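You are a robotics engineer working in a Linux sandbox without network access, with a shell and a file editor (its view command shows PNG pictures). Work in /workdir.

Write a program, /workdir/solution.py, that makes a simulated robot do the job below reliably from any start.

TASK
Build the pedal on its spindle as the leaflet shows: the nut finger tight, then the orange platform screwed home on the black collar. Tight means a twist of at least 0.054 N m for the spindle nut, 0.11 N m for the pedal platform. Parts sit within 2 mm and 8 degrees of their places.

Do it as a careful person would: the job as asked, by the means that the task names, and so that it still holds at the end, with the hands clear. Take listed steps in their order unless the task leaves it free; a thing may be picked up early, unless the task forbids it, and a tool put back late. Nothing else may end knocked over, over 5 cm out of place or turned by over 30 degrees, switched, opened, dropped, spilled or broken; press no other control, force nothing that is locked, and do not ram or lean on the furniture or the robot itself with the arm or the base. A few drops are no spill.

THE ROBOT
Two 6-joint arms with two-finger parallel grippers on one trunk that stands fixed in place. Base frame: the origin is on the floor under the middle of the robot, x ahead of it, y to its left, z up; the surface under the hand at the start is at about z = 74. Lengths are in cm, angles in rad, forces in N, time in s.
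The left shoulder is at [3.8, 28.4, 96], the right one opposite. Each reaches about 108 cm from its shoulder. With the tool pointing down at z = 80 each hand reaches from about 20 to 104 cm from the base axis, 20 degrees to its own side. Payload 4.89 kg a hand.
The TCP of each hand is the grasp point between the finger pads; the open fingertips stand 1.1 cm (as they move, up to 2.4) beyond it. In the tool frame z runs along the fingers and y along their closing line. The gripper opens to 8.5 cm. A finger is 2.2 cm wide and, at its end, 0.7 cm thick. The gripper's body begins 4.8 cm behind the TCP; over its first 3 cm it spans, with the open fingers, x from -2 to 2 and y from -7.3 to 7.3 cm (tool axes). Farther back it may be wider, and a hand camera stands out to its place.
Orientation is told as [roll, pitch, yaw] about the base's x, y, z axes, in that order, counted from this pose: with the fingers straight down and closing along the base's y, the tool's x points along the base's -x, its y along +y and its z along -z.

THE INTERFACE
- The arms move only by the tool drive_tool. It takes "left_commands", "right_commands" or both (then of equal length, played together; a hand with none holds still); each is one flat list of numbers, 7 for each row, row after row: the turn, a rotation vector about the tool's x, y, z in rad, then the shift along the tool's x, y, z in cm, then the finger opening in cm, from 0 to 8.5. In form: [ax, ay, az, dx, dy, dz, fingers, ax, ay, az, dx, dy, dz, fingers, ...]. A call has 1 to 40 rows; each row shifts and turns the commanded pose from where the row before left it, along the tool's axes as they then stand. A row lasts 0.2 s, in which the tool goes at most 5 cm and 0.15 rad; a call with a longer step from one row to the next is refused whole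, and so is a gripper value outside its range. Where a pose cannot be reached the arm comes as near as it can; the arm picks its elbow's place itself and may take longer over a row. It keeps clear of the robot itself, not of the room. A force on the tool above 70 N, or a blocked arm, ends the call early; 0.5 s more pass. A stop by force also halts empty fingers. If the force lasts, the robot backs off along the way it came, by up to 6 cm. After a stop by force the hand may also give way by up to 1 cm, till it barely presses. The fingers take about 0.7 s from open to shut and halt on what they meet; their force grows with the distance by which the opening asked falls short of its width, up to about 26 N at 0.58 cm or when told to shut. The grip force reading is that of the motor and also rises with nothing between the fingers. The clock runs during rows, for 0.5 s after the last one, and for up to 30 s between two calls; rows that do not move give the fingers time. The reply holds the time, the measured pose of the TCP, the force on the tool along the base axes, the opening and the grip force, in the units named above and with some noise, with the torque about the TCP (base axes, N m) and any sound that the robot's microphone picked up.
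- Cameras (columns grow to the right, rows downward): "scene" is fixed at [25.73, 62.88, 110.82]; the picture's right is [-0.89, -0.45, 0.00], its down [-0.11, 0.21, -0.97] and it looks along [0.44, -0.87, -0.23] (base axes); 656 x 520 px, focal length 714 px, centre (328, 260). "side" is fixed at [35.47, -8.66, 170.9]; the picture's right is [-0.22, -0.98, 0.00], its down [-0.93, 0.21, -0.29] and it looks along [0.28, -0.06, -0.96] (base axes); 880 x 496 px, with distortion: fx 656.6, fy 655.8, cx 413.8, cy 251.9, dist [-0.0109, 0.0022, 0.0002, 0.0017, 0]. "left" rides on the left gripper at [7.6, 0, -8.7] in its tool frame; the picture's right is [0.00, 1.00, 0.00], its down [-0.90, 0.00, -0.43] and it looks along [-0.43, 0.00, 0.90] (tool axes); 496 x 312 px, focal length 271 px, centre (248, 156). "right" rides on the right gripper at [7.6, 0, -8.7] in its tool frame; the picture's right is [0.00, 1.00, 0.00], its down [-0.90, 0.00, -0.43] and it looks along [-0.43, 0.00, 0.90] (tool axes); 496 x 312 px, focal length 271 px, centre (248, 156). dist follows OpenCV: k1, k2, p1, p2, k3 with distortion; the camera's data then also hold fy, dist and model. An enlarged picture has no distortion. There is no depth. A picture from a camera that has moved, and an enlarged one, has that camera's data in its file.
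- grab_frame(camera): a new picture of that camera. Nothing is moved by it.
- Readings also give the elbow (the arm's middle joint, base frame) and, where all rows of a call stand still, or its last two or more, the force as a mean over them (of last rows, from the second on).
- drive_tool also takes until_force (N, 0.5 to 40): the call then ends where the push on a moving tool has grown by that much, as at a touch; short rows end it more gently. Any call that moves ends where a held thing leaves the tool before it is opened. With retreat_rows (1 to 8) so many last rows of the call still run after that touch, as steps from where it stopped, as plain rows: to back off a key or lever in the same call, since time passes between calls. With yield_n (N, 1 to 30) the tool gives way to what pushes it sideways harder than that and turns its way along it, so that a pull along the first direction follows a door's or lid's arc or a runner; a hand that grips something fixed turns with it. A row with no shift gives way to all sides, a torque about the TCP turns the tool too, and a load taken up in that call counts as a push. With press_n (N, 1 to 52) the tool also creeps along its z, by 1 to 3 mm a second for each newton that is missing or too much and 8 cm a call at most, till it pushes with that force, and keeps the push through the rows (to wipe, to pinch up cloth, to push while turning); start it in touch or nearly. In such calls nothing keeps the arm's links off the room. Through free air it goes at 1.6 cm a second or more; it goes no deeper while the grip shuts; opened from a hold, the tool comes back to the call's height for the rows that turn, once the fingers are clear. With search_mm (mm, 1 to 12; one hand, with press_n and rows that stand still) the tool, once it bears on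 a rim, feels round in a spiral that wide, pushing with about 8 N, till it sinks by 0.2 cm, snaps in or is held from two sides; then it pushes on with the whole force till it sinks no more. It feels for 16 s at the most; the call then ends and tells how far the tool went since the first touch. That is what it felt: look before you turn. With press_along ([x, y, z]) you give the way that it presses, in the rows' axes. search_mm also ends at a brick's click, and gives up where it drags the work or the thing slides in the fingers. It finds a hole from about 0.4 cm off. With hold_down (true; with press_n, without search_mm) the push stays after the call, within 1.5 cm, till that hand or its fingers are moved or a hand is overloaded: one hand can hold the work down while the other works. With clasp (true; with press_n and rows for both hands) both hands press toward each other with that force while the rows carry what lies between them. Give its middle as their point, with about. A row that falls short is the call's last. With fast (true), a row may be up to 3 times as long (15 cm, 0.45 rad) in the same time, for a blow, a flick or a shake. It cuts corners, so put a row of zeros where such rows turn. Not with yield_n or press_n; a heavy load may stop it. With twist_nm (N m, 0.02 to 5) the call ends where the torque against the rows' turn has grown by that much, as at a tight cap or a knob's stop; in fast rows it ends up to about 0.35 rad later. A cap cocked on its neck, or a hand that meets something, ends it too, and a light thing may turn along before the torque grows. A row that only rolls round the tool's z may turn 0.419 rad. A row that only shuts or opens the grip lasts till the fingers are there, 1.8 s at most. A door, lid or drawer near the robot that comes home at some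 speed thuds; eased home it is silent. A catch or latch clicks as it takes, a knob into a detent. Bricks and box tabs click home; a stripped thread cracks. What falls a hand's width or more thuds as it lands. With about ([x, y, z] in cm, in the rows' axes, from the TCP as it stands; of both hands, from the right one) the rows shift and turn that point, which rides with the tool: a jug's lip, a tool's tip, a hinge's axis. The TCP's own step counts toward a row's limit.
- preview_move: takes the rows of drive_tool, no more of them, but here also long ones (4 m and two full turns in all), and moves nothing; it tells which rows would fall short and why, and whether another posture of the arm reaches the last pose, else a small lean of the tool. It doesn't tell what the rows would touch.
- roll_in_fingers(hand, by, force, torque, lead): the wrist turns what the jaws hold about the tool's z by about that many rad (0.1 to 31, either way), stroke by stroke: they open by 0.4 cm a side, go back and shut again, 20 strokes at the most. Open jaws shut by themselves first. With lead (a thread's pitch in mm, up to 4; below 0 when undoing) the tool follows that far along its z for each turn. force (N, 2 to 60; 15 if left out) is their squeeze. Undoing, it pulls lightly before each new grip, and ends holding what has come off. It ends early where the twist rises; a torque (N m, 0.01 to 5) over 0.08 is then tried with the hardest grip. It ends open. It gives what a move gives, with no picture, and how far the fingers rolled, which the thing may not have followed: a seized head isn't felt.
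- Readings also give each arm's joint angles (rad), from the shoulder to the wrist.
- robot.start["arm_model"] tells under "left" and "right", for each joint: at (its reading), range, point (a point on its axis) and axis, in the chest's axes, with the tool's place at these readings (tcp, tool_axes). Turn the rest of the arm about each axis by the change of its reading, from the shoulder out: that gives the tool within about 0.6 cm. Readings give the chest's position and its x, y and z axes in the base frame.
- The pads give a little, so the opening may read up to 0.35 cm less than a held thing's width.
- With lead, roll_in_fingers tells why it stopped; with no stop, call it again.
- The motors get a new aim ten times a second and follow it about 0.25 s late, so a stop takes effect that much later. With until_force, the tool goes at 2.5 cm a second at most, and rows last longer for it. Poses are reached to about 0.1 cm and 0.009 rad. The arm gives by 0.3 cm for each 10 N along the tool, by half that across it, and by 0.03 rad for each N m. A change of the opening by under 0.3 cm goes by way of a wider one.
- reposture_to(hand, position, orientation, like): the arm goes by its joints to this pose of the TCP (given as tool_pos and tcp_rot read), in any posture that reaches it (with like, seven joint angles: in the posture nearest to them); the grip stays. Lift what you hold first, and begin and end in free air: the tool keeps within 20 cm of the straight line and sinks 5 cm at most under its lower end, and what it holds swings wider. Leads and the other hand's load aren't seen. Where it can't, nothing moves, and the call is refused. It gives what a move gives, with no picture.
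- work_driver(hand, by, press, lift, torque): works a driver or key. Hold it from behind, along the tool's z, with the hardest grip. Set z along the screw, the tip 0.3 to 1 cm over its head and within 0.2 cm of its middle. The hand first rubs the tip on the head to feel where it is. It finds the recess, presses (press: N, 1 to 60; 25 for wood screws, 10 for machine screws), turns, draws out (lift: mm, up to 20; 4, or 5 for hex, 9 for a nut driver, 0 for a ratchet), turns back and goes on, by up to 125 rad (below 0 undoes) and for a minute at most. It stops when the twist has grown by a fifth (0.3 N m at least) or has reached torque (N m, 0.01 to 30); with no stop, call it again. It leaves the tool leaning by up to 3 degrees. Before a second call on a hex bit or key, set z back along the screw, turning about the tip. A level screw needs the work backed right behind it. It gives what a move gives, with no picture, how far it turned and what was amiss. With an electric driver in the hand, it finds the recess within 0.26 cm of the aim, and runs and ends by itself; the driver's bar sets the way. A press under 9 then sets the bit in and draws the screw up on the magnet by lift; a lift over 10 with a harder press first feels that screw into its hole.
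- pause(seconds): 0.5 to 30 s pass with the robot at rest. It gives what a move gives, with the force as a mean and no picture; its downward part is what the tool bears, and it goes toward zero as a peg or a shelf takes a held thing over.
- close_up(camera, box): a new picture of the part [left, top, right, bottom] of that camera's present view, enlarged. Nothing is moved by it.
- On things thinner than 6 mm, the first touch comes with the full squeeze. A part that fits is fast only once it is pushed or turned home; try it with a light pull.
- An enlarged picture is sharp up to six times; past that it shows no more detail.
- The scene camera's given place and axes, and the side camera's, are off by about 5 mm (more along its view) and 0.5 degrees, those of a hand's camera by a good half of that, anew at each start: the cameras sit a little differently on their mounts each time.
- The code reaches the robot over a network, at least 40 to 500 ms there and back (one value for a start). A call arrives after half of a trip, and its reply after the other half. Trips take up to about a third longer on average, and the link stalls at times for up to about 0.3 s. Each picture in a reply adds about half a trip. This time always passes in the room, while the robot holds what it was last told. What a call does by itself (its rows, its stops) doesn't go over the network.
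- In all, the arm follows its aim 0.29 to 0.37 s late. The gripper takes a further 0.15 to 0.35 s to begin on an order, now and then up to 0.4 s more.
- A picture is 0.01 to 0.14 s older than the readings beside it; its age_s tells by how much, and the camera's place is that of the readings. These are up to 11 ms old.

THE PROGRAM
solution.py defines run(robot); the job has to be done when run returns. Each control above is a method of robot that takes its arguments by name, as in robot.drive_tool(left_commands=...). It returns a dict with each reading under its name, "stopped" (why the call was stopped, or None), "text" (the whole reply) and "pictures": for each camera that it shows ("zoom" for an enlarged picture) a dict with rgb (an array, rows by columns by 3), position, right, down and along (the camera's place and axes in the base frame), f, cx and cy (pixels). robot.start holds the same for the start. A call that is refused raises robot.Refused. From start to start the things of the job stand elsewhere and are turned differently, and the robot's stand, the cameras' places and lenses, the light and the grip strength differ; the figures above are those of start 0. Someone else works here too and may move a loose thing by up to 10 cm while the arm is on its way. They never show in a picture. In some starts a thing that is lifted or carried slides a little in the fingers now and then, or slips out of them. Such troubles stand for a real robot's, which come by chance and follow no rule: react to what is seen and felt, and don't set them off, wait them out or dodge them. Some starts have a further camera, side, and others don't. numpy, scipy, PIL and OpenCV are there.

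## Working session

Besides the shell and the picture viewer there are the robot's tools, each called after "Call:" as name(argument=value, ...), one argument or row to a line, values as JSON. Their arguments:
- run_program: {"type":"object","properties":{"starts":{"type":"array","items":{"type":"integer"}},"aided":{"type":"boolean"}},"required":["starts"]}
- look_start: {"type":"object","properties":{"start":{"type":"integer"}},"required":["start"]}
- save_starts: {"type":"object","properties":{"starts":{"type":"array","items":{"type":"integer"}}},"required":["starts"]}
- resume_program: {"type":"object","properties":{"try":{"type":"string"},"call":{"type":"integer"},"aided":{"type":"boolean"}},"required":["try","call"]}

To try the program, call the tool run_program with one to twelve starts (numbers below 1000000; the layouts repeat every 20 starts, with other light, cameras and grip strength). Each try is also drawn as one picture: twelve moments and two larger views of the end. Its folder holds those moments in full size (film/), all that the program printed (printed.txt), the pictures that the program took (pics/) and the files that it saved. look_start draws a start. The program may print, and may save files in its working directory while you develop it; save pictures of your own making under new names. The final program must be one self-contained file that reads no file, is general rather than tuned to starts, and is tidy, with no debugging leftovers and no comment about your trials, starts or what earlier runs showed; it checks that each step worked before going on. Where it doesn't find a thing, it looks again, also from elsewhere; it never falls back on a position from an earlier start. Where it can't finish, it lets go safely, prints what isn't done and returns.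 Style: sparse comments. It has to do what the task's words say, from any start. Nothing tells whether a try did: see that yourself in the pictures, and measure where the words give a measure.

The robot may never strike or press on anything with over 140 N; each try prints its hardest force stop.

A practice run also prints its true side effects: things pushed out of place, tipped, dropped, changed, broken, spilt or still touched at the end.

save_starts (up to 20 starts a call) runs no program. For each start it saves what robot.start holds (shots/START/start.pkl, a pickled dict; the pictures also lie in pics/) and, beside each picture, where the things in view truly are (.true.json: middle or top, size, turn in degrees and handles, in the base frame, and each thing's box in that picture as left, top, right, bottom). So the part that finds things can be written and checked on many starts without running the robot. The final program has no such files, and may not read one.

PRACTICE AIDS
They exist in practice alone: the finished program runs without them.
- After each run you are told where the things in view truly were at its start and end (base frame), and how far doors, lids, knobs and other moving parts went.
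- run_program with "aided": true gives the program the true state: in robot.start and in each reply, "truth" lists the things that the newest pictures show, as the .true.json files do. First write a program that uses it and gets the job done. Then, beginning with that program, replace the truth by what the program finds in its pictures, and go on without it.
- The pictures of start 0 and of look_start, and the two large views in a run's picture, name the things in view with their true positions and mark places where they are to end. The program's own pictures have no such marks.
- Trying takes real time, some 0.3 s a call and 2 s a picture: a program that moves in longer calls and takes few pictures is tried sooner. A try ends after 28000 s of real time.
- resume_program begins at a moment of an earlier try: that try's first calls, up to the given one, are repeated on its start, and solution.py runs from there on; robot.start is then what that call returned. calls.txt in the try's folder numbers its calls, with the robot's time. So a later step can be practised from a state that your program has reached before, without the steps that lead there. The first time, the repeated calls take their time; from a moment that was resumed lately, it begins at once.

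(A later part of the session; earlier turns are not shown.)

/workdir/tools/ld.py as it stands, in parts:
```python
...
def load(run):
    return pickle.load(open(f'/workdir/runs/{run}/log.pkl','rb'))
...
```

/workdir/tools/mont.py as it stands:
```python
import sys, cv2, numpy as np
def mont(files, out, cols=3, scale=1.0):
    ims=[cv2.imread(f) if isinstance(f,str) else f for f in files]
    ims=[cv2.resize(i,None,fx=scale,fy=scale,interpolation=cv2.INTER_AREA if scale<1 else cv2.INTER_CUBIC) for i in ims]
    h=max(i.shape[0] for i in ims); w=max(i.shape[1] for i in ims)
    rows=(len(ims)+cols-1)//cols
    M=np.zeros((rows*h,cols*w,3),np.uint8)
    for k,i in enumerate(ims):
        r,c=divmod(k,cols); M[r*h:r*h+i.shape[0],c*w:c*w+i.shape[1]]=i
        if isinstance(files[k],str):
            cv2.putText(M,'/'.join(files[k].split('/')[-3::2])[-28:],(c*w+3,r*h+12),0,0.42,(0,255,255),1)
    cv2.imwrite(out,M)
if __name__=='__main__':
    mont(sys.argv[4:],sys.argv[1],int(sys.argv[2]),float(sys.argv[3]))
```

```bash
cd /workdir && cat src/40_parts.py
```

```text
# ---- The parts, and fitting their outlines to pictures

def join(curves):
    return tuple(np.concatenate(column) for column in zip(*curves))


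class Kind:
    """A sort of turned part: cylinders (radius, from, to) along its axis, and circles on its two end faces."""
    grain, flats, zoom = 1., 0, 6.
    sight = np.array([.06, .12, .2, .35, .55, .8, 1.1, 1.5])

    def __init__(self, name, half, cylinders, circles, colour, grip):
        self.name, self.half, self.cylinders, self.colour = name, half, cylinders, colour
        self.radius, self.reversible = cylinders[0][0], len(cylinders) == 1
        self.width = 2 * self.radius
        self.grip_at, self.grip_depth = grip
        self.handle = next((low, high) for _, low, high in cylinders if low < self.grip_at < high)
        self.rims = join([circle(r, end * half) for r in circles for end in (-1, 1)] + self.curves())

    def curves(self):
        return [circle(r, h) for r, *ends in self.cylinders for h in ends]

    def flanks(self, across):
        return [(r * across, low, high) for r, low, high in self.cylinders]

    def solid(self, points):
        out, along = np.hypot(points[..., 0], points[..., 1]), points[..., 2]
        within = [(out < r - .01) & (along > low + .005) & (along < high - .005) for r, low, high in self.cylinders]
        return np.any(within, 0)

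    def stances(self):
        whole = np.linspace(0, 2 * np.pi, 24, endpoint=False)
        found = [rot(UP * yaw) for yaw in (whole[:12] / 3 if self.flats else [0])]
        found += [rot(UP * yaw) @ rot([0, np.pi / 2, 0]) for yaw in whole[:12 if self.reversible else 24]]
        for tilt in (.5, 1.) if self.reversible else (.5, 1., 2.1, 2.6):
            found += [rot(UP * yaw) @ rot([0, tilt, 0]) for yaw in whole[::2]]
        return found + ([] if self.reversible else [rot([0, np.pi, 0])])

    def outline(self, eye):
        """The edges seen from this point in the part's axes, as points and short tangents."""
        flanks = self.flanks(unit(np.cross(UP, eye) + 1e-9))
        points, tangents = join([self.rims] + [line(s * out + low * UP, s * out + high * UP, .13 * self.grain)
                                               for out, low, high in flanks for s in (-1, 1)])
        seen = ~self.solid(points + unit(eye - points) * self.sight[:, None, None]).any(0)
        return points[seen], tangents[seen]


class Hexagon(Kind):
    """A nut; its x axis runs through two corners of its outline, and the fingers close along that line."""
    flats = 6

    def corners(self):
        return [heading(k * np.pi / 3) * self.radius / np.cos(np.pi / 6) for k in range(6)]

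    def curves(self):
        corners = self.corners()
        return [line(corners[k] + h * UP, corners[k - 1] + h * UP) for k in range(6) for h in self.cylinders[0][1:]]

    def flanks(self, across):
        return [(max(self.corners(), key=lambda corner: corner @ across), *self.cylinders[0][1:])]


class Frame(Kind):
    """The platform: an eight-sided frame with a cross bar round a hub; its x axis is square to the frame."""
    grain, flats, zoom = 2.5, 2, 2.
    sight = np.r_[.08, np.arange(.2, 3, .25), np.arange(3, 9, .4)]
    thickness, outer = .8, [(.9, 5.05), (3.3, 5.05), (4.72, 3.63), (4.72, -2.33), (3.3, -3.75), (.9, -3.75)]
    windows = ([(.9, 4.5), (3.07, 4.5), (4.17, 3.4), (4.17, .95), (.9, .95)],
               [(.9, .35), (4.17, .35), (4.17, -2.1), (3.07, -3.2), (.9, -3.2)])

    def curves(self):
        curves = [circle(self.radius, -self.half)]
        for side, face in itertools.product((-1, 1), (-self.thickness, self.thickness)):
            for chain in (self.outer, *self.windows):
                corners = [(face, side * y, z) for y, z in chain]
                curves += [line(a, b, .3) for a, b in zip(corners, corners[1:])]
            curves += [line((face, side * y, z), (0, side * y, z), .3) for y, z in self.outer[1:-1]]
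        return curves

    def pieces(self):
        """Short stretches of the hub and of the frame's bars, each as the outlines of its two ends."""
        def cut(start, end, section, spacing):
            ends = np.linspace(start, end, int(np.linalg.norm(end - start) / spacing) + 2)[:, None] + section
            return list(np.stack([ends[:-1], ends[1:]], 1))
        hub, bars = cut(-self.half * UP, self.half * UP, circle(self.radius, 0)[0][::3], .2), []
        rim = (np.array(self.outer) + np.clip(self.outer, (.9, -3.2), (4.17, 4.5))) / 2
        for ends, side in itertools.product([*zip(rim, rim[1:]), [(.9, .65), (4.17, .65)]], (-1, 1)):
            start, end = np.insert(ends, 0, 0, axis=1) * [1, side, 1]
            across = np.cross(unit(end - start), [1, 0, 0])
            bars += cut(start, end, CORNERS @ [[2, 0, 0], .55 * across], .6)
        return hub, bars

    def solid(self, points):
        y, z = abs(points[..., 1]), abs(points[..., 2] - .65)
        depth = np.minimum(np.minimum(4.72 - y, 4.4 - z), (7.7 - y - z) / np.sqrt(2))
        bars = (depth > .01) & ((depth < .54) | (z < .29))
        return super().solid(points) | bars & (abs(points[..., 0]) < self.thickness - .01)

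    def stances(self):
        whole = np.linspace(0, 2 * np.pi, 60, endpoint=False)
        found = [rot(UP * yaw) @ rot([0, tilt, 0]) for yaw in whole[:30] for tilt in np.arange(4) * np.pi / 2]
        for tilt, roll in itertools.product((.75, 1.2, 1.57, 1.95, 2.4), (-.8, -.35, 0, .35, .8, 1.57)):
            found += [rot(UP * yaw) @ rot([0, tilt, 0]) @ rot(UP * roll) for yaw in whole[::3]]
        return found


def green(light, red, blue):
    return ramp(red, -.4, -.55) * ramp(blue, -.3, -.42)


def black(light, red, blue):
    return ramp(light, -.65, -1.) * ramp(np.hypot(red, blue), .4, .25)


def brass(light, red, blue):
    return ramp(blue, -.45, -.65) * ramp(abs(red - .33), .32, .2)


def steel(light, red, blue):
    return ramp(light, .22, .45) * ramp(red, -.15, -.08) * ramp(blue, -.35, -.25)


def crimson(light, red, blue):
    return ramp(red, .2, .35) * ramp(blue, -.4, -.28)


def steel_and_crimson(*tones):
    return np.maximum(steel(*tones), crimson(*tones))


def orange(light, red, blue):
    return ramp(red, .55, .7) * ramp(blue, -.2, -.35)


SEAL = Kind('seal', .2, [(.89, -.1, .1)], [.57, .82], green, (0, .65))
COLLAR = Kind('collar', .9, [(1.08, -.9, .1), (.75, .1, .9)], [.58], black, (-.4, .35))
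BEARING = Kind('bearing', .25, [(.645, -.22, .22)], [.31, .42, .54], steel_and_crimson, (0, .18))
SLEEVE = Kind('sleeve', 1.1, [(.505, -1.09, 1.09)], [.32], brass, (0, .4))
NUT = Hexagon('nut', .35, [(.495, -.31, .31)], [.31], steel, (0, .2))
PLATFORM = Frame('platform', 5.05, [(.9, -5.05, .5), (.82, .5, 5.05)], [], orange, (3.95, 1.1))


class Part:
    """A part in a pose; the last column of axes is the axis of its bore."""

    def __init__(self, kind, middle, axes):
        self.kind, self.middle, self.axes = kind, np.asarray(middle, float), axes
        if kind.reversible and axes[2, 2] < 0:
            self.axes = axes @ rot([np.pi, 0, 0])
        self.evidence = self.match = 0.

    @property
    def tilt(self):
        return np.arccos(np.clip(self.axes[2, 2], -1, 1))

    @property
    def erect(self):
        return abs(self.axes[2, 2]) > .985

    @property
    def leaning(self):
        return not self.erect and abs(self.axes[2, 2]) > .15

    def placed(self, points):
        return self.middle + points @ self.axes.T

    def points(self):
        return self.placed(self.kind.rims[0])

    def bottom(self):
        return self.middle - self.axes[:, 2] * self.kind.half

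    def grip_point(self):
        return self.middle + self.axes[:, 2] * self.kind.grip_at

    def moved(self, shift, turn=(0, 0, 0)):
        return Part(self.kind, self.middle + shift, rot(turn) @ self.axes)


class Edges:
    """The strength and direction of a view's edges, blurred by so many cm at this point."""

    def __init__(self, view, point, blur):
        self.view = view
        self.scale = view.scale(point)
        sigma = max(.6, blur * self.scale)
        level = np.log(cv2.GaussianBlur(view.rgb, (0, 0), sigma) + 10)
        gy, gx = np.gradient(level, axis=(0, 1))
        xx, yy, xy = (gx * gx).mean(2), (gy * gy).mean(2), (gx * gy).mean(2)
        size = np.sqrt(xx + yy) + 1e-6
        self.field = np.dstack([yy - xx, -2 * xy]) / (size * (size + .08 / np.hypot(sigma, 1)))[..., None]
        self.field = self.field.astype(np.float32)

    def expect(self, part):
        """The part's visible edge points in its own axes, their doubled directions, and their whole length."""
        points, tangents = part.kind.outline((self.view.origin - part.middle) @ part.axes)
        start = self.view.project(part.placed(points))
        step = (self.view.project(part.placed(points + tangents)) - start) @ [1, 1j] / self.scale
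        step *= self.view.inside(start)
        doubled = step ** 2 / (abs(step) + 1e-9)
        return points, np.stack([doubled.real, doubled.imag], -1), abs(step).sum()

    def support(self, points, doubled):
        return np.einsum('...nk,nk->...', self.view.sample(self.view.project(points), self.field), doubled)


def best_shift(part, edges, shifts):
    total = length = 0
    for edge in edges:
        points, doubled, size = edge.expect(part)
        total += edge.support(part.placed(points) + shifts[:, None], doubled)
        length += size
    best = part.moved(shifts[np.argmax(total)])
    best.evidence, best.match = (total.max() - .2 * length) / len(edges), total.max() / max(length, 1e-6)
    return best


def refine(part, edges, freedoms, step=.06):
    """Fits the part to the edges; freedoms are rows of shift and turn along which it may move."""
    freedoms = np.array(freedoms, float)
    for size in (step, step / 2):
        expected = [edge.expect(part) for edge in edges]

        def cost(x):
            change = x @ freedoms
            axes = rot(change[3:]) @ part.axes
            return -sum(edge.support(part.middle + change[:3] + points @ axes.T, doubled)
                        for edge, (points, doubled, _) in zip(edges, expected))
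        simplex = np.vstack([np.zeros(len(freedoms)), size * np.eye(len(freedoms))])
        fit = minimize(cost, simplex[0], method='Nelder-Mead',
                       options=dict(initial_simplex=simplex, xatol=.004, fatol=.01, maxfev=250))
        part = part.moved(*np.split(fit.x @ freedoms, 2))
    return best_shift(part, edges, np.zeros((1, 3)))


def freedoms(part, shifts, turns):
    lever = max(part.kind.radius, part.kind.half)
    return [[*shift, 0, 0, 0] for shift in shifts] + [[0, 0, 0, *turn / lever] for turn in turns]


def all_freedoms(part):
    return freedoms(part, np.eye(3), part.axes.T[:3 if part.kind.flats else 2])


def likeliest(parts):
    return sorted(parts, key=lambda part: -part.evidence)


def sift(guesses, views, spot, reach, grain):
    edges = [Edges(view, spot, .05 * grain) for view in views]
    shifts = level_grid((-reach, reach), (-reach, reach), 0, .09 * grain).reshape(-1, 3)
    return likeliest(best_shift(guess, edges, shifts) for guess in guesses)[:80]


def fit_part(kind, spot, views, bench):
    """The pose of a part of this kind that best explains the views, near the first view's ray to this spot."""
    pixel, reach = views[0].project(spot), .4 + .35 * max(kind.radius, kind.half)
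    guesses = [Part(kind, views[0].on_level(pixel, floor - (kind.rims[0] @ axes[2]).min()), axes)
               for axes in kind.stances()
               for floor in bench.floors_near(spot, 2.5 * kind.grain if abs(axes[2, 2]) > .99 else 0)]
    if kind is PLATFORM:
        guesses, reach = sift(guesses, views, spot, reach, 2.2 * kind.grain), .7
    guesses = sift(guesses, views, spot, reach, kind.grain)
    edges, step = [Edges(view, spot, .025 * kind.grain) for view in views], .06 * kind.grain
    resting = [refine(guess, edges, freedoms(guess, np.eye(3)[:2], [UP] * (kind.flats > 0 or not guess.erect)), step)
               for guess in [guess for guess in guesses if not guess.leaning][:3]]
    if kind is PLATFORM and not (guesses[0].erect and resting[0].match > .45):
        blurred = [Edges(view, spot, .2) for view in views]
        guesses = likeliest(refine(guess, blurred, all_freedoms(guess), .4) for guess in guesses[:8])
    free = likeliest(refine(guess, edges, all_freedoms(guess), step) for guess in guesses[:3])[0]
    resting = likeliest(resting or [free])[0]
    better = free.match > 1.1 * resting.match and free.evidence > 1.15 * resting.evidence
    return free if free.leaning and better or kind is PLATFORM and not resting.erect else resting


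def fit_on_spindle(kind, seat, rise, views):
    """The pose of a part that stands on this seat, or has got stuck up to so far above it, maybe askew."""
    fine, coarse, blurred = ([Edges(view, seat, blur * kind.grain) for view in views] for blur in (.02, .03, .06))
    stances, step = [axes for axes in kind.stances() if axes[2, 2] > .99], .1 * kind.grain

    def guesses(leans, shifts, edges):
        parts = (Part(kind, seat + kind.half * lean[:, 2], lean @ axes) for lean in leans for axes in stances)
        return likeliest(best_shift(part, edges, shifts.reshape(-1, 3)) for part in parts)
    upright = guesses([np.eye(3)], np.arange(-.2, rise + .2, .04)[:, None] * UP, coarse)[0]
    upright = refine(upright, fine, all_freedoms(upright), .04)
    if upright.match > .36 and upright.erect:
        return upright
    leans = [np.eye(3)] + [rot(tilt * heading(yaw)) for tilt in (.2, .45, .7) for yaw in np.arange(8) * np.pi / 4]
    shifts = np.array([level_grid((-.25, .3), (-.25, .3), z, step) for z in np.arange(.5, rise + .2, step)])
    askew = likeliest(refine(part, blurred, all_freedoms(part), step) for part in guesses(leans, shifts, blurred)[:6])
    askew = [refine(part, fine, all_freedoms(part), .4 * step) for part in askew[:3]]
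    return likeliest([upright] + [part for part in askew if part.bottom()[2] > seat[2] + .3 and part.match > .36])[0]


def colour_shares(part, views, colour):
    for view in views:
        mask = np.zeros(view.rgb.shape[:2], np.uint8)
        fill_hull(mask, view.project(part.points()), 1)
        yield colour(*view.tones()[mask > 0].T).mean() if mask.any() else 0.


def plausible(part, views):
    return part.match > .3 and np.median([*colour_shares(part, views, part.kind.colour)]) > .2


def convincing(part, views):
    """Whether close views bear the part out; a bearing has to show its thin red ring."""
    ringed = part.kind is not BEARING or .04 < max(colour_shares(part, views, crimson)) < .58
    return ringed and plausible(part, views)
```

```bash
cd /workdir && cat src/10_base.py; ls runs/041_start119 runs/040_start119 | head -40
```

```text
"""Builds the pedal on its spindle. Lengths are in cm, angles in rad, forces in N, twists in N m."""
import contextlib
import functools
import itertools
from collections import namedtuple

import cv2
import numpy as np
from scipy.optimize import least_squares, minimize
from scipy.spatial.transform import Rotation

UP = np.array([0., 0., 1.])
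DOWN = np.diag([-1., 1., -1.])
CAMERA_AT = np.array([7.63, 0., -8.68])
CAMERA_AXES = np.array([[0, 1, 0], [-.9026, 0, -.4304], [-.4304, 0, .9026]]).T
FOCAL, WIDTH, HEIGHT = 271., 496, 312
OPEN = 8.5


class Mishap(Exception):
    """A step went otherwise than planned; it may be tried again."""


class GiveUp(Exception):
    """The job cannot be carried on."""


# ---- Geometry

def rot(vector):
    return Rotation.from_rotvec(vector).as_matrix()


def unit(vector):
    vector = np.asarray(vector, float)
    return vector / np.linalg.norm(vector, axis=-1, keepdims=True)


def heading(yaw):
    return np.array([np.cos(yaw), np.sin(yaw), 0.])


def bearing_of(vector):
    return np.arctan2(vector[1], vector[0])


def at_height(point, z):
    return np.array([point[0], point[1], z], float)


def apart(a, b):
    return np.linalg.norm((np.asarray(a) - b)[..., :2], axis=-1)


def wrap(angle, period=2 * np.pi):
    return (angle + period / 2) % period - period / 2


def ramp(value, start, full):
    return np.clip((value - start) / (full - start), 0, 1)


def level_grid(x_range, y_range, z, cell):
    x, y = np.meshgrid(np.arange(*x_range, cell), np.arange(*y_range, cell), indexing='ij')
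    return np.stack([x, y, np.full_like(x, z)], -1)


def circle(radius, height):
    """Points round the z axis, and the steps between them."""
    angles = np.linspace(0, 2 * np.pi, int(radius * 40) + 6, endpoint=False)
    spokes = np.stack([np.cos(angles), np.sin(angles), 0 * angles], -1)
    return radius * spokes + height * UP, np.cross(UP, spokes) * radius * angles[1]


def line(start, end, spacing=.13):
    start, end = np.asarray(start, float), np.asarray(end, float)
    n = max(2, int(np.linalg.norm(end - start) / spacing))
    return start + (np.arange(n)[:, None] + .5) / n * (end - start), np.tile((end - start) / n, (n, 1))


def fill_hull(image, pixels, value):
    cv2.fillConvexPoly(image, cv2.convexHull((pixels * 16).round().astype(np.int32)), float(value), shift=4)


# ---- The arm, its gripper and its camera

def pointing(yaw=0., pitch=0.):
    """Tool axes with the fingers down; a positive pitch raises the camera's side."""
    return rot([0, 0, yaw]) @ rot([0, pitch, 0]) @ DOWN


def yaw_and_pitch(axes):
    yaw = np.arctan2(-axes[0, 1], axes[1, 1])
    return np.array([yaw, np.arctan2(-axes[:, 2] @ heading(yaw), -axes[2, 2])])


def viewpoint(point, axes, distance):
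    return np.asarray(point, float) - axes @ (CAMERA_AXES[:, 2] * distance + CAMERA_AT)


def wrist_height(tcp, axes):
    """How high the forearm ends if the tool leans straight away from the robot."""
    return tcp[2] - 24.2 * axes[2, 2] - 10 * np.hypot(*axes[:2, 2])


def tip_reach(gap):
    return float(np.interp(gap, [1.5, 2.5, 4, 6, 8.5], [2.41, 2.39, 2.24, 1.89, 1.07]))


def finger_boxes(gap, opening):
    """The x, y and z ranges, in the tool's axes, that one finger sweeps between two openings."""
    tip, inner, outer = tip_reach(gap), gap / 2, opening / 2
    return [[(-1.1, 1.1), (inner, outer + .7), (tip - .7, tip)],
            [(-1.1, 1.1), (inner, outer + 1.35), (tip - 3.75, tip - .7)],
            [(-1.6, 1.6), (inner + .4, outer + 3.2), (tip - 5.7, tip - 3.2)],
            [(-2.1, 2.1), (0, min(7.3, outer + 5.4)), (-7.8, tip - 5.6)]]


BODY_BOXES = [[(-3.4, 3.4), (0, 7.2), (-10, -7.5)], [(-6.3, 10.8), (0, 3.), (-12, -7.5)],
              [(-4.5, 4.5), (0, 4.5), (-18, -10)], [(-7, 7), (0, 7), (-31, -17)]]


class Arm:
    """One arm; keeps track of the commanded pose from which the rows count."""

    def __init__(self, robot, side, readings):
        self.robot, self.side, self.readings = robot, side, readings
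        self.sign = 1 if side == 'left' else -1
        self.opening = min(OPEN, self.read('finger_gap'))
        self.aim, self.aim_axes = self.pose()
        self.mount, self.grey = np.zeros(7), np.zeros(3)

    def read(self, name):
        return self.readings[f'{self.side}_{name}']

    def pose(self):
        axes = Rotation.from_euler('xyz', self.read('tcp_rot')).as_matrix() @ DOWN
        return np.array(self.read('tool_pos'), float), axes

    def note(self, reply):
        self.readings.update(reply)
        return reply['stopped']

    def commands(self, rows):
        return {f'{self.side}_commands': [float(x) for row in rows for x in row]}

    def drive(self, rows, **options):
        for first in range(0, len(rows), 40):
            stop = self.note(self.robot.drive_tool(**self.commands(rows[first:first + 40]), **options))
            if stop:
                return stop
        return None

    def rows_for(self, path, turn_step=.14):
        """Rows through these waypoints, with shifts in the tenths of a mm that the robot works in."""
        rows, here, axes = [], self.aim, self.aim_axes
        for goal, goal_axes, step in path:
            start, turn = here, Rotation.from_matrix(axes.T @ goal_axes).as_rotvec()
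            n = int(np.ceil(max(np.linalg.norm(goal - start) / step, np.linalg.norm(turn) / turn_step) - 1e-6))
            for i in range(1, n + 1):
                shift = np.round((start + (goal - start) * i / n - here) @ axes, 2)
                rows.append([*(turn / n), *shift, self.opening])
                here, axes = here + axes @ shift, axes @ rot(turn / n)
        return rows

    def follow(self, path, **options):
        """Drives through (position, axes, step) waypoints; returns why it stopped, if it did."""
        start = self.aim
        stop = self.drive(self.rows_for(path) + [[0] * 6 + [self.opening]], **options)
        self.aim, self.aim_axes = path[-1][:2]
        actual, axes = self.pose()
        if stop and "row's line" in stop and len(path) == 1:
            way = unit(self.aim - start)
            self.aim = start + way * ((actual - start) @ way)
        elif stop or 'press_n' in options:
            self.aim, self.aim_axes = actual, axes
        return stop

    def go(self, path):
        goal, axes, _ = path[-1]
        for _ in range(3):
            stop = self.follow(path)
            if stop:
                raise Mishap(stop)
            actual, actual_axes = self.pose()
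            twist = Rotation.from_matrix(axes.T @ actual_axes).as_rotvec()
            if np.linalg.norm(actual - goal) < .35 and np.linalg.norm(twist) < .03:
                self.aim, self.aim_axes = goal + .3 * (actual - goal), axes @ rot(.3 * twist)
                return
            self.aim, self.aim_axes, path = actual, actual_axes, path[-1:]
        raise Mishap('a pose is out of reach')

    def move(self, goal, axes=None, step=4.):
        self.go([(goal, self.aim_axes if axes is None else axes, step)])

    def settle(self, goal, axes, within=.045):
        """Comes closer to a pose than one move does; slight leans get the joints off their dead spots."""
        self.move(goal, axes, .5)
        for k in range(8):
            miss = (goal - self.pose()[0]) * [1, 1, 0]
            if np.linalg.norm(miss) < within:
                return
            self.follow([(self.aim + .5 * miss, rot(.005 * heading(2.4 * k)) @ axes, .5)])

    def feel(self, goal, force, step=.2, axes=None):
        """Moves toward the goal until the tool meets this force; tells whether it did."""
        return self.follow([(goal, self.aim_axes if axes is None else axes, step)], until_force=force)

    def reaches(self, path):
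        rows = self.rows_for([(goal, axes, 400) for goal, axes, _ in path], np.pi)
        try:
            return 'every row is in reach' in self.robot.preview_move(**self.commands(rows))['text']
        except self.robot.Refused:
            return False

    def repose(self, goal, axes, like):
        orientation = Rotation.from_matrix(axes @ DOWN).as_euler('xyz').tolist()
        try:
            self.note(self.robot.reposture_to(hand=self.side, position=goal.tolist(), orientation=orientation,
                                              like=list(like)))
        except self.robot.Refused as refusal:
            raise Mishap(str(refusal))
        self.aim, self.aim_axes = self.pose()

    def fingers(self, opening):
        self.opening = opening
        self.drive([[0] * 6 + [opening]])
        return self.read('finger_gap')

    def look(self, at=None, zoom=1.):
        if zoom == 1:
            return View(self, self.robot.grab_frame(camera=self.side)['pictures'][self.side])
        half = np.array([WIDTH, HEIGHT]) / zoom / 2
        middle = np.clip(View(self).project(at), half, [WIDTH, HEIGHT] - half)
        box = [int(round(x)) for x in (*(middle - half), *(middle + half))]
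        return View(self, self.robot.close_up(camera=self.side, box=box)['pictures']['zoom'])


class View:
    table_tint = np.array([-.25, -.25])

    def __init__(self, arm, picture=None):
        picture = picture or dict(rgb=np.zeros((HEIGHT, WIDTH, 3)), f=FOCAL, cx=WIDTH / 2, cy=HEIGHT / 2)
        self.arm, self.rgb = arm, picture['rgb'].astype(np.float32)
        self.nominal_f, self.centre = picture['f'], np.array([picture['cx'], picture['cy']]) - .5
        self.tcp, self.tool = arm.pose()
        self.gap = arm.read('finger_gap')
        self.set_mount(arm.mount)

    def set_mount(self, mount):
        self.origin = self.tcp + self.tool @ (CAMERA_AT + mount[3:6])
        self.axes = self.tool @ CAMERA_AXES @ rot(mount[:3])
        self.f = self.nominal_f * (1 + mount[6])

    def project(self, points):
        q = (np.asarray(points, float) - self.origin) @ self.axes
        return q[..., :2] / np.maximum(q[..., 2:], .1) * self.f + self.centre

    def on_level(self, pixels, z):
        pixels = (np.asarray(pixels, float) - self.centre) / self.f
        rays = np.concatenate([pixels, np.ones_like(pixels[..., :1])], -1) @ self.axes.T
        return self.origin + rays * (z - self.origin[2]) / rays[..., 2:]

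    def scale(self, point):
        return self.f / np.linalg.norm(point - self.origin)

    def inside(self, pixels, margin=1):
        height, width = self.rgb.shape[:2]
        return np.all((pixels >= margin) & (pixels <= [width - 1 - margin, height - 1 - margin]), -1)

    def sample(self, pixels, image=None):
        image = self.rgb if image is None else image
        grid = np.asarray(pixels, np.float32).reshape(-1, pixels.shape[-2], 2)
        values = cv2.remap(image, grid, None, cv2.INTER_LINEAR, borderMode=cv2.BORDER_REPLICATE)
        return values.reshape(pixels.shape[:-1] + image.shape[2:])

    def past_fingers(self, margin=.3):
        """One where the hand's own fingers do not block the view, else zero."""
        mask = np.ones(self.rgb.shape[:2], np.float32)
        for box, side in itertools.product(finger_boxes(self.gap, self.gap), (-1, 1)):
            corners = np.array(list(itertools.product(*(np.array(box) + [-margin, margin])))) * [1, side, 1]
            fill_hull(mask, self.project(self.tcp + corners @ self.tool.T), 0)
        return mask

    def tones(self):
        """Per pixel: log lightness, and red and blue against green, all counted from the trays' grey."""
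        level = np.log(cv2.GaussianBlur(self.rgb, (0, 0), .7) + 4) - self.arm.grey
        light, tint = level.mean(2), level[..., ::2] - level[..., 1:2]
        table = np.linalg.norm(tint - self.table_tint, axis=-1) < .1
        ground = (table | (np.linalg.norm(tint, axis=-1) < .1)) & (abs(light) < .5)
        if ground.mean() > .2:
            light -= np.median((light - .17 * table)[ground])
        return np.dstack([light, tint]).astype(np.float32)


runs/040_start119:
calls.txt
film
film.png
pics
printed.txt
solution.py

runs/041_start119:
calls.txt
film
film.png
log.pkl
pics
printed.txt
solution.py
trace.txt
```

```bash
cd /workdir && cut -c1-260 runs/041_start119/trace.txt | head -90; cat tools/pics.py
```

```text
n34 t549  calibrate([left, right], [View, View, View, View, View, View, View ..12], [Plate, Plate, Plate]) -> True
n43 t564  r.glance([67.69, -13.97, 79.89], 1.000) -> [View, View, View] | at [65.21, -17.05, 95.51] d[0.0, 0.04, -0.05] F[1.0, -0.5, 0.9] Tz0.0 gap8.49/0.0 pic17
n43 t564  detect([platform], [View, View, View]) -> [<platform [67.63, -13.99, 81.09] tilt0 yaw0 m0.51 e25.9>] cpu4
n52 t577   r.glance([67.63, -13.99, 81.09], 2.000) -> [View, View, View] | at [65.06, -10.83, 96.75] d[-0.06, 0.02, -0.02] F[0.0, -0.2, 0.5] Tz0.01 gap8.49/0.0 pic20
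n52 t577  r.examine(<platform [67.63, -13.99, 81.09] tilt0 yaw0 m0.51 e25.9>) -> <platform [67.66, -13.97, 81.09] tilt0 yaw-0 m0.53 e26.2> | at [65.06, -10.83, 96.75] d[-0.06, 0.02, -0.02] F[0.0, -0.2, 0.5] Tz0.01 gap8.49/0.0 pic20 TRUE platform [67.7, -14.0, 
n53 t584 survey() -> None cpu12
n54 t586 screw_nut()
n54 t586  r.put_on(nut, [nut], [64.17, -13.98, 74.94])
n63 t597    r.glance([64.17, -13.98, 75.19], 1.800) -> [View, View, View] | at [61.7, -17.05, 91.0] d[0.01, 0.04, 0.01] F[-0.5, -0.5, -0.1] Tz0.01 gap8.49/0.1 pic23
n63 t597    detect([nut], [View, View, View]) -> []
n72 t608    r.glance([59.17, -8.98, 75.19], 1.800) -> [View, View, View] | at [56.63, -5.82, 90.88] d[-0.04, 0.02, -0.07] F[-0.1, -0.7, -0.3] Tz0.02 gap8.49/0.0 pic26
n72 t608    detect([nut], [View, View, View]) -> []
n81 t620    r.glance([59.17, -20.98, 75.19], 1.800) -> [View, View, View] | at [56.67, -24.14, 91.0] d[-0.01, -0.02, 0.01] F[0.4, 0.8, -0.5] Tz0.01 gap8.49/0.0 pic29
n81 t620    detect([nut], [View, View, View]) -> [<nut [68.25, -17.47, 75.19] tilt0 yaw15 m0.47 e2.1>, <nut [58.99, -31.9, 74.57] tilt65 yaw10 m0.43 e1.3>, <nut [52.93, -32.0, 74.57] tilt90 yaw2 m0.38 e1.0>]
n90 t631     r.glance([68.25, -17.47, 75.19], 6.000) -> [View, View, View] | at [65.84, -14.36, 90.98] d[0.05, -0.01, -0.0] F[0.8, -0.4, 0.6] Tz-0.02 gap8.49/0.1 pic32
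n90 t631    r.examine(<nut [68.25, -17.47, 75.19] tilt0 yaw15 m0.47 e2.1>) -> None | at [65.84, -14.36, 90.98] d[0.05, -0.01, -0.0] F[0.8, -0.4, 0.6] Tz-0.02 gap8.49/0.1 pic32
n99 t643     r.glance([58.99, -31.9, 74.57], 6.000) -> [View, View, View] | at [56.56, -35.03, 90.99] d[0.03, -0.01, 0.0] F[0.0, 0.4, 0.3] Tz-0.02 gap8.49/0.1 pic35
n99 t643    r.examine(<nut [58.99, -31.9, 74.57] tilt65 yaw10 m0.43 e1.3>) -> None | at [56.56, -35.03, 90.99] d[0.03, -0.01, 0.0] F[0.0, 0.4, 0.3] Tz-0.02 gap8.49/0.1 pic35
n108 t654     r.glance([52.93, -32.0, 74.57], 6.000) -> [View, View, View] | at [50.5, -28.94, 90.91] d[0.04, -0.05, -0.05] F[-0.1, -0.7, -0.1] Tz-0.02 gap8.49/0.0 pic38
n108 t654    r.examine(<nut [52.93, -32.0, 74.57] tilt90 yaw2 m0.38 e1.0>) -> None | at [50.5, -28.94, 90.91] d[0.04, -0.05, -0.05] F[-0.1, -0.7, -0.1] Tz-0.02 gap8.49/0.0 pic38
n117 t665    r.glance([71.17, -8.98, 75.19], 1.800) -> [View, View, View] | at [73.52, -9.0, 91.14] d[-0.06, -0.02, -0.04] F[0.7, 0.4, 0.3] Tz0.01 gap8.49/0.1 pic41
n117 t665    detect([nut], [View, View, View]) -> []
n126 t677    r.glance([71.17, -20.98, 75.19], 1.800) -> [View, View, View] | at [68.74, -24.1, 91.0] d[0.04, 0.0, 0.01] F[-0.7, 1.1, -0.2] Tz0.01 gap8.49/0.2 pic44
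n126 t677    detect([nut], [View, View, View]) -> []
n135 t690    r.glance([47.17, -8.98, 75.19], 1.800) -> [View, View, View] | at [44.72, -5.84, 91.07] d[0.02, 0.01, 0.06] F[-0.3, -0.1, -0.6] Tz-0.01 gap8.49/0.2 pic47
n135 t690    detect([nut], [View, View, View]) -> []
n144 t702    r.glance([59.17, 3.02, 75.19], 1.800) -> [View, View, View] | at [56.72, -0.05, 91.05] d[0.02, 0.04, 0.04] F[0.2, 0.4, -0.4] Tz0.0 gap8.49/0.0 pic50
n144 t702    detect([nut], [View, View, View]) -> []
n153 t714    r.glance([47.17, -20.98, 75.19], 1.800) -> [View, View, View] | at [44.67, -17.92, 90.95] d[-0.01, -0.05, -0.03] F[0.1, 0.3, 0.6] Tz-0.02 gap8.49/0.1 pic53
n153 t714    detect([nut], [View, View, View]) -> [<nut [52.44, -31.82, 74.67] tilt59 yaw-0 m0.44 e1.5>]
n162 t726     r.glance([52.44, -31.82, 74.67], 6.000) -> [View, View, View] | at [50.1, -34.93, 90.94] d[0.1, 0.01, -0.03] F[0.7, -0.2, -0.1] Tz0.0 gap8.49/0.1 pic56
n162 t726    r.examine(<nut [52.44, -31.82, 74.67] tilt59 yaw-0 m0.44 e1.5>) -> None | at [50.1, -34.93, 90.94] d[0.1, 0.01, -0.03] F[0.7, -0.2, -0.1] Tz0.0 gap8.49/0.1 pic56
n171 t739    r.glance([71.17, 3.02, 75.19], 1.800) -> [View, View, View] | at [68.66, 6.08, 90.96] d[-0.02, -0.05, -0.02] F[-0.2, 0.0, -0.3] Tz-0.01 gap8.49/0.1 pic59
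n171 t739    detect([nut], [View, View, View]) -> []
n180 t753    r.glance([59.17, -32.98, 75.19], 1.800) -> [View, View, View] | at [56.57, -35.96, 90.96] d[-0.08, 0.1, -0.02] F[0.2, -0.1, 1.0] Tz-0.04 gap8.49/0.0 pic62
n180 t753    detect([nut], [View, View, View]) -> [<nut [55.57, -45.17, 74.72] tilt70 yaw-23 m0.43 e1.3>, <nut [62.64, -38.33, 74.57] tilt90 yaw-5 m0.34 e0.9>]
n189 t766     r.glance([55.57, -45.17, 74.72], 6.000) -> [View, View, View] | at [53.07, -42.03, 91.04] d[-0.01, 0.01, 0.04] F[-0.3, -0.4, 0.0] Tz-0.01 gap8.49/0.0 pic65
n189 t766    r.examine(<nut [55.57, -45.17, 74.72] tilt70 yaw-23 m0.43 e1.3>) -> None | at [53.07, -42.03, 91.04] d[-0.01, 0.01, 0.04] F[-0.3, -0.4, 0.0] Tz-0.01 gap8.49/0.0 pic65
n198 t777     r.glance([62.64, -38.33, 74.57], 6.000) -> [View, View, View] | at [60.32, -41.45, 90.9] d[0.11, 0.01, -0.06] F[-0.3, 0.0, -0.6] Tz0.01 gap8.49/0.1 pic68
n198 t777    r.examine(<nut [62.64, -38.33, 74.57] tilt90 yaw-5 m0.34 e0.9>) -> None | at [60.32, -41.45, 90.9] d[0.11, 0.01, -0.06] F[-0.3, 0.0, -0.6] Tz0.01 gap8.49/0.1 pic68
n208 t790    r.glance([83.17, -20.98, 75.19], 1.800) -> [View, View, View] | at [83.09, -20.21, 91.39] d[-0.07, -0.02, 0.02] F[-1.2, -1.0, 2.5] Tz0.01 gap8.59/1.1 pic71
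n208 t790    detect([nut], [View, View, View]) -> []
n217 t805    r.glance([47.17, 3.02, 75.19], 1.800) -> [View, View, View] | at [44.72, -0.08, 91.12] d[0.02, 0.02, 0.09] F[-1.1, 0.8, 0.0] Tz0.0 gap8.52/0.0 pic74
n217 t805    detect([nut], [View, View, View]) -> []
n226 t818    r.glance([47.17, -32.98, 75.19], 1.800) -> [View, View, View] | at [44.75, -29.92, 91.0] d[0.04, -0.05, 0.01] F[-0.6, 0.2, -0.2] Tz0.01 gap8.52/0.1 pic77
n226 t818    detect([nut], [View, View, View]) -> []
n235 t832    r.glance([83.17, -32.98, 75.19], 1.800) -> [View, View, View] | at [80.68, -36.1, 91.01] d[-0.01, 0.0, 0.02] F[0.5, -0.1, 0.0] Tz-0.02 gap8.52/0.1 pic80
n235 t832    detect([nut], [View, View, View]) -> [<nut [85.87, -46.64, 74.77] tilt58 yaw12 m0.60 e1.2>, <nut [95.4, -36.43, 74.73] tilt54 yaw11 m0.31 e0.6>] cpu4
n244 t847     r.glance([85.87, -46.64, 74.77], 6.000) -> [View, View, View] | at [83.45, -43.47, 90.98] d[0.04, 0.03, -0.0] F[0.5, -0.8, -0.1] Tz0.02 gap8.52/0.2 pic83
n244 t847    r.examine(<nut [85.87, -46.64, 74.77] tilt58 yaw12 m0.60 e1.2>) -> None | at [83.45, -43.47, 90.98] d[0.04, 0.03, -0.0] F[0.5, -0.8, -0.1] Tz0.02 gap8.52/0.2 pic83
      STOP drive_tool stopped in row 4 (right hand): the force on the tool passed its limit at 81 N (the readings are from after the stop); the commanded pose is now the measured one
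n253 t859     r.glance([95.4, -36.43, 74.73], 6.000) -> [View] | at [90.94, -36.93, 91.74] d[0.0, 0.0, 0.0] F[-13.1, 4.3, 9.0] Tz-0.31 gap8.42/0.0 pic84
n253 t859    r.examine(<nut [95.4, -36.43, 74.73] tilt54 yaw11 m0.31 e0.6>) -> None | at [90.94, -36.93, 91.74] d[0.0, 0.0, 0.0] F[-13.1, 4.3, 9.0] Tz-0.31 gap8.42/0.0 pic84
n263 t873    r.glance([59.17, 15.02, 75.19], 1.800) -> [View, View, View] | at [56.65, 18.22, 91.13] d[-0.03, 0.05, 0.1] F[0.0, 0.7, -0.1] Tz-0.01 gap8.53/0.0 pic87
n263 t873    detect([nut], [View, View, View]) -> []
n272 t884    r.glance([71.17, 15.02, 75.19], 1.800) -> [View, View, View] | at [68.74, 11.84, 91.14] d[0.04, -0.04, 0.11] F[-0.5, 0.4, 0.4] Tz0.03 gap8.53/0.0 pic90
n272 t884    detect([nut], [View, View, View]) -> []
n281 t897    r.glance([47.17, 15.02, 75.19], 1.800) -> [View, View, View] | at [44.67, 18.12, 90.96] d[-0.01, -0.02, -0.02] F[0.6, -0.2, -0.7] Tz0.0 gap8.53/0.0 pic93
n281 t897    detect([nut], [View, View, View]) -> []
n281   r.fetch(nut, [nut]) RAISED GiveUp no nut is to be found where the fingers can take it
n281  r.put_on(nut, [nut], [64.17, -13.98, 74.94]) RAISED GiveUp no nut is to be found where the fingers can take it
n282 t903  l.put_on(nut, [nut], [64.17, 3.02, 74.94])
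n291 t914    l.glance([64.17, 3.02, 75.19], 1.800) -> [View, View, View] | at [61.74, -0.22, 90.99] d[0.04, -0.08, 0.0] F[-0.2, 0.6, 0.5] Tz0.0 gap8.54/0.0 pic96
n291 t914    detect([nut], [View, View, View]) -> []
n300 t925    l.glance([59.17, 3.02, 75.19], 1.800) -> [View, View, View] | at [56.67, 6.1, 90.97] d[-0.01, -0.03, -0.01] F[0.5, 0.1, 0.5] Tz0.02 gap8.54/0.0 pic99
n300 t925    detect([nut], [View, View, View]) -> []
n309 t936    l.glance([71.17, 3.02, 75.19], 1.800) -> [View, View, View] | at [68.74, -0.07, 90.98] d[0.04, 0.02, -0.0] F[0.0, -0.4, -0.1] Tz0.02 gap8.54/0.0 pic102
n309 t936    detect([nut], [View, View, View]) -> []
n318 t948    l.glance([59.17, -8.98, 75.19], 1.800) -> [View, View, View] | at [56.75, -5.86, 90.96] d[0.04, -0.01, -0.02] F[-0.1, -0.2, -0.1] Tz0.02 gap8.54/0.0 pic105
n318 t948    detect([nut], [View, View, View]) -> []
n327 t960    l.glance([59.17, 15.02, 75.19], 1.800) -> [View, View, View] | at [56.67, 11.84, 90.97] d[-0.01, -0.04, -0.01] F[0.1, -0.3, -0.8] Tz0.0 gap8.54/0.0 pic108
n327 t960    detect([nut], [View, View, View]) -> []
n337 t971    l.glance([71.17, -8.98, 75.19], 1.800) -> [View, View, View] | at [71.16, -8.23, 91.36] d[-0.02, -0.03, 0.0] F[1.0, 0.3, 0.1] Tz-0.01 gap8.54/0.0 pic111
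n337 t971    detect([nut], [View, View, View]) -> []
n346 t986    l.glance([71.17, 15.02, 75.19], 1.800) -> [View, View, View] | at [68.72, 11.89, 90.9] d[0.02, -0.0, -0.06] F[0.7, -0.6, -0.4] Tz0.0 gap8.54/0.1 pic114
n346 t986    detect([nut], [View, View, View]) -> []
n355 t999    l.glance([47.17, 3.02, 75.19], 1.800) -> [View, View, View] | at [44.65, 6.16, 90.96] d[-0.03, 0.01, -0.02] F[0.5, -0.4, 0.6] Tz0.01 gap8.54/0.0 pic117
n355 t999    detect([nut], [View, View, View]) -> []
n364 t1011    l.glance([47.17, -8.98, 75.19], 1.800) -> [View, View, View] | at [44.64, -12.04, 90.85] d[-0.03, 0.05, -0.1] F[-0.5, -0.7, -0.9] Tz0.03 gap8.54/0.1 pic120
n364 t1011    detect([nut], [View, View, View]) -> []
n373 t1023    l.glance([47.17, 15.02, 75.19], 1.800) -> [View, View, View] | at [44.67, 18.17, 90.91] d[-0.01, 0.02, -0.05] F[-0.1, 0.1, 0.0] Tz0.0 gap8.54/0.0 pic123
n373 t1023    detect([nut], [View, View, View]) -> []
n382 t1036    l.glance([59.17, 27.02, 75.19], 1.800) -> [View, View, View] | at [56.67, 23.82, 90.97] d[-0.01, -0.05, -0.01] F[0.8, 0.0, -0.6] Tz-0.02 gap8.54/0.1 pic126
n382 t1036    detect([nut], [View, View, View]) -> []
n391 t1046    l.glance([71.17, 27.02, 75.19], 1.800) -> [View, View, View] | at [68.58, 30.07, 90.92] d[-0.08, -0.05, -0.05] F[-0.5, 0.0, 0.3] Tz-0.04 gap8.54/0.0 pic129
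n391 t1046    detect([nut], [View, View, View]) -> []
n400 t1059    l.glance([47.17, 27.02, 75.19], 1.800) -> [View, View, View] | at [44.81, 23.98, 90.98] d[0.08, 0.06, -0.0] F[-0.6, -0.6, -0.9] Tz0.0 gap8.54/0.0 pic132
n400 t1059    detect([nut], [View, View, View]) -> []
n409 t1072    l.glance([83.17, 27.02, 75.19], 1.800) -> [View, View, View] | at [80.66, 30.07, 91.06] d[-0.02, -0.05, 0.05] F[-0.2, -0.5, 0.7] Tz0.01 gap8.54/0.0 pic135
n409 t1072    detect([nut], [View, View, View]) -> []
# usage: pics.py run out cols scale [tagfilter|a:b]
import sys; sys.path.insert(0,'/workdir/tools')
import pickle,cv2
from mont import mont
D=pickle.load(open(f'/workdir/runs/{sys.argv[1]}/log.pkl','rb'))['log']
sel=sys.argv[5] if len(sys.argv)>5 else ''
I=list(enumerate(D))
if ':' in sel: a,b=sel.split(':'); I=I[int(a or 0):int(b) if b else None]
elif sel: I=[(i,p) for i,p in I if any(w in p['tag'] for w in sel.split(','))]
ims=[]
for i,p in I:
    im=p['rgb'][:,:,::-1].copy()
    if im.shape[1]!=496: im=cv2.resize(im,None,fx=312/im.shape[0],fy=312/im.shape[0],interpolation=cv2.INTER_AREA)
    cv2.putText(im,f"{i} {p['cam']} {p['tag']} n{p['n']}",(3,16),0,.55,(0,255,255),1); ims.append(im)
mont(ims,sys.argv[2],int(sys.argv[3]),float(sys.argv[4]))
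```

View /workdir/runs/041_start119/film.png

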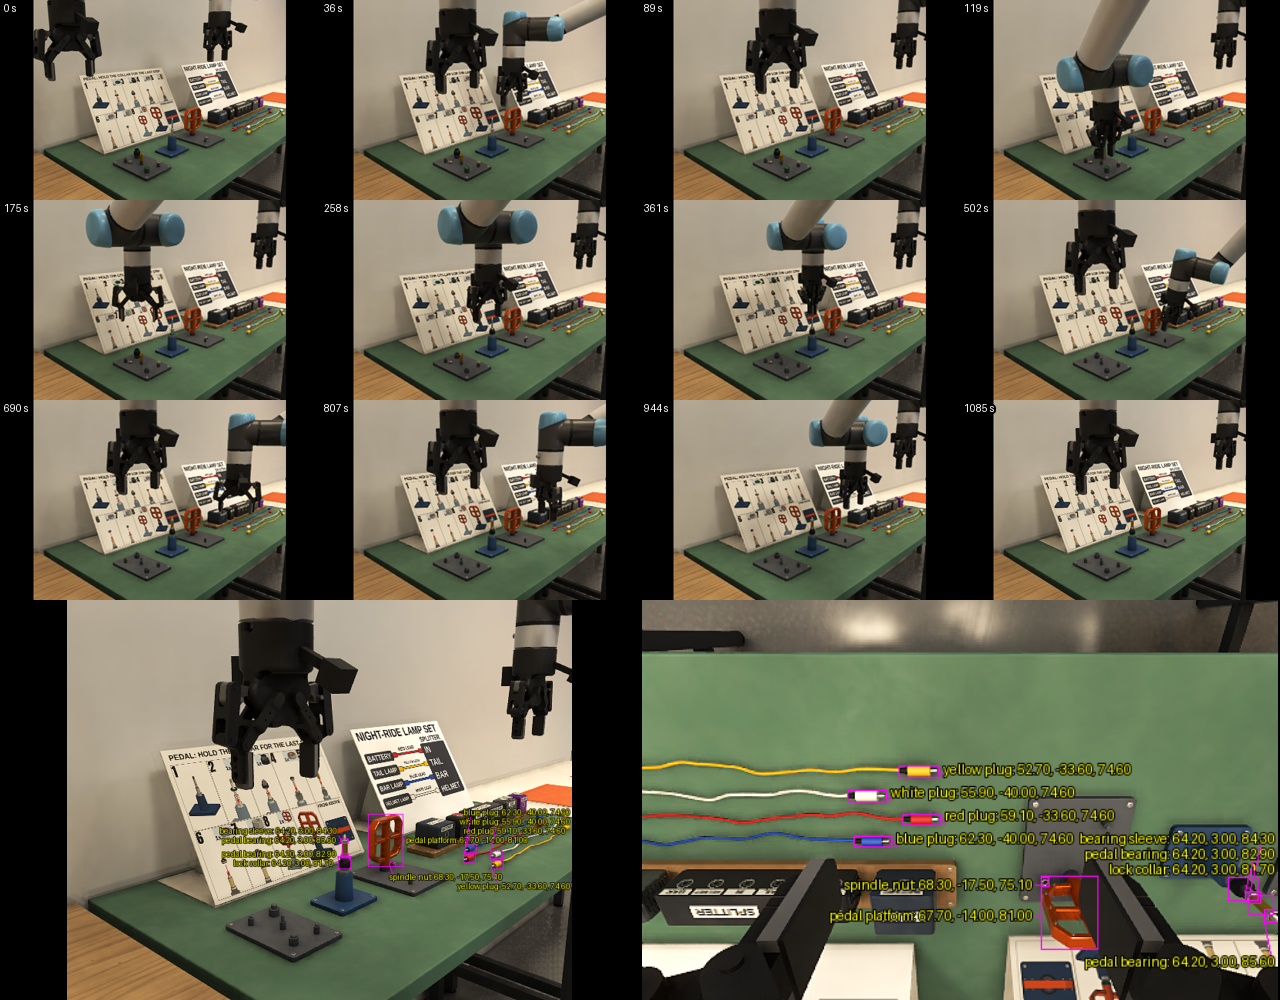

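```bash
cd /workdir && python tools/pics.py 041_start119 /tmp/a.png 3 1 21:33 && python tools/pics.py 041_start119 /tmp/b.png 3 1 69:87 && python - <<'E'
import pickle,numpy as np,cv2
st=pickle.load(open('runs/041_start119/log.pkl','rb'))['state']
c=st['clutter'].astype(float); m=st['margin'].astype(float)
im=np.dstack([np.clip(m*20,0,255),np.clip(m*20,0,255)*0.6,np.clip(c*9,0,255)]).astype(np.uint8)
im=im[::-1,::-1]
cv2.imwrite('/tmp/c.png',cv2.resize(im,None,fx=1.5,fy=1.5,interpolation=cv2.INTER_NEAREST))
E
```

```text
(no output)
```

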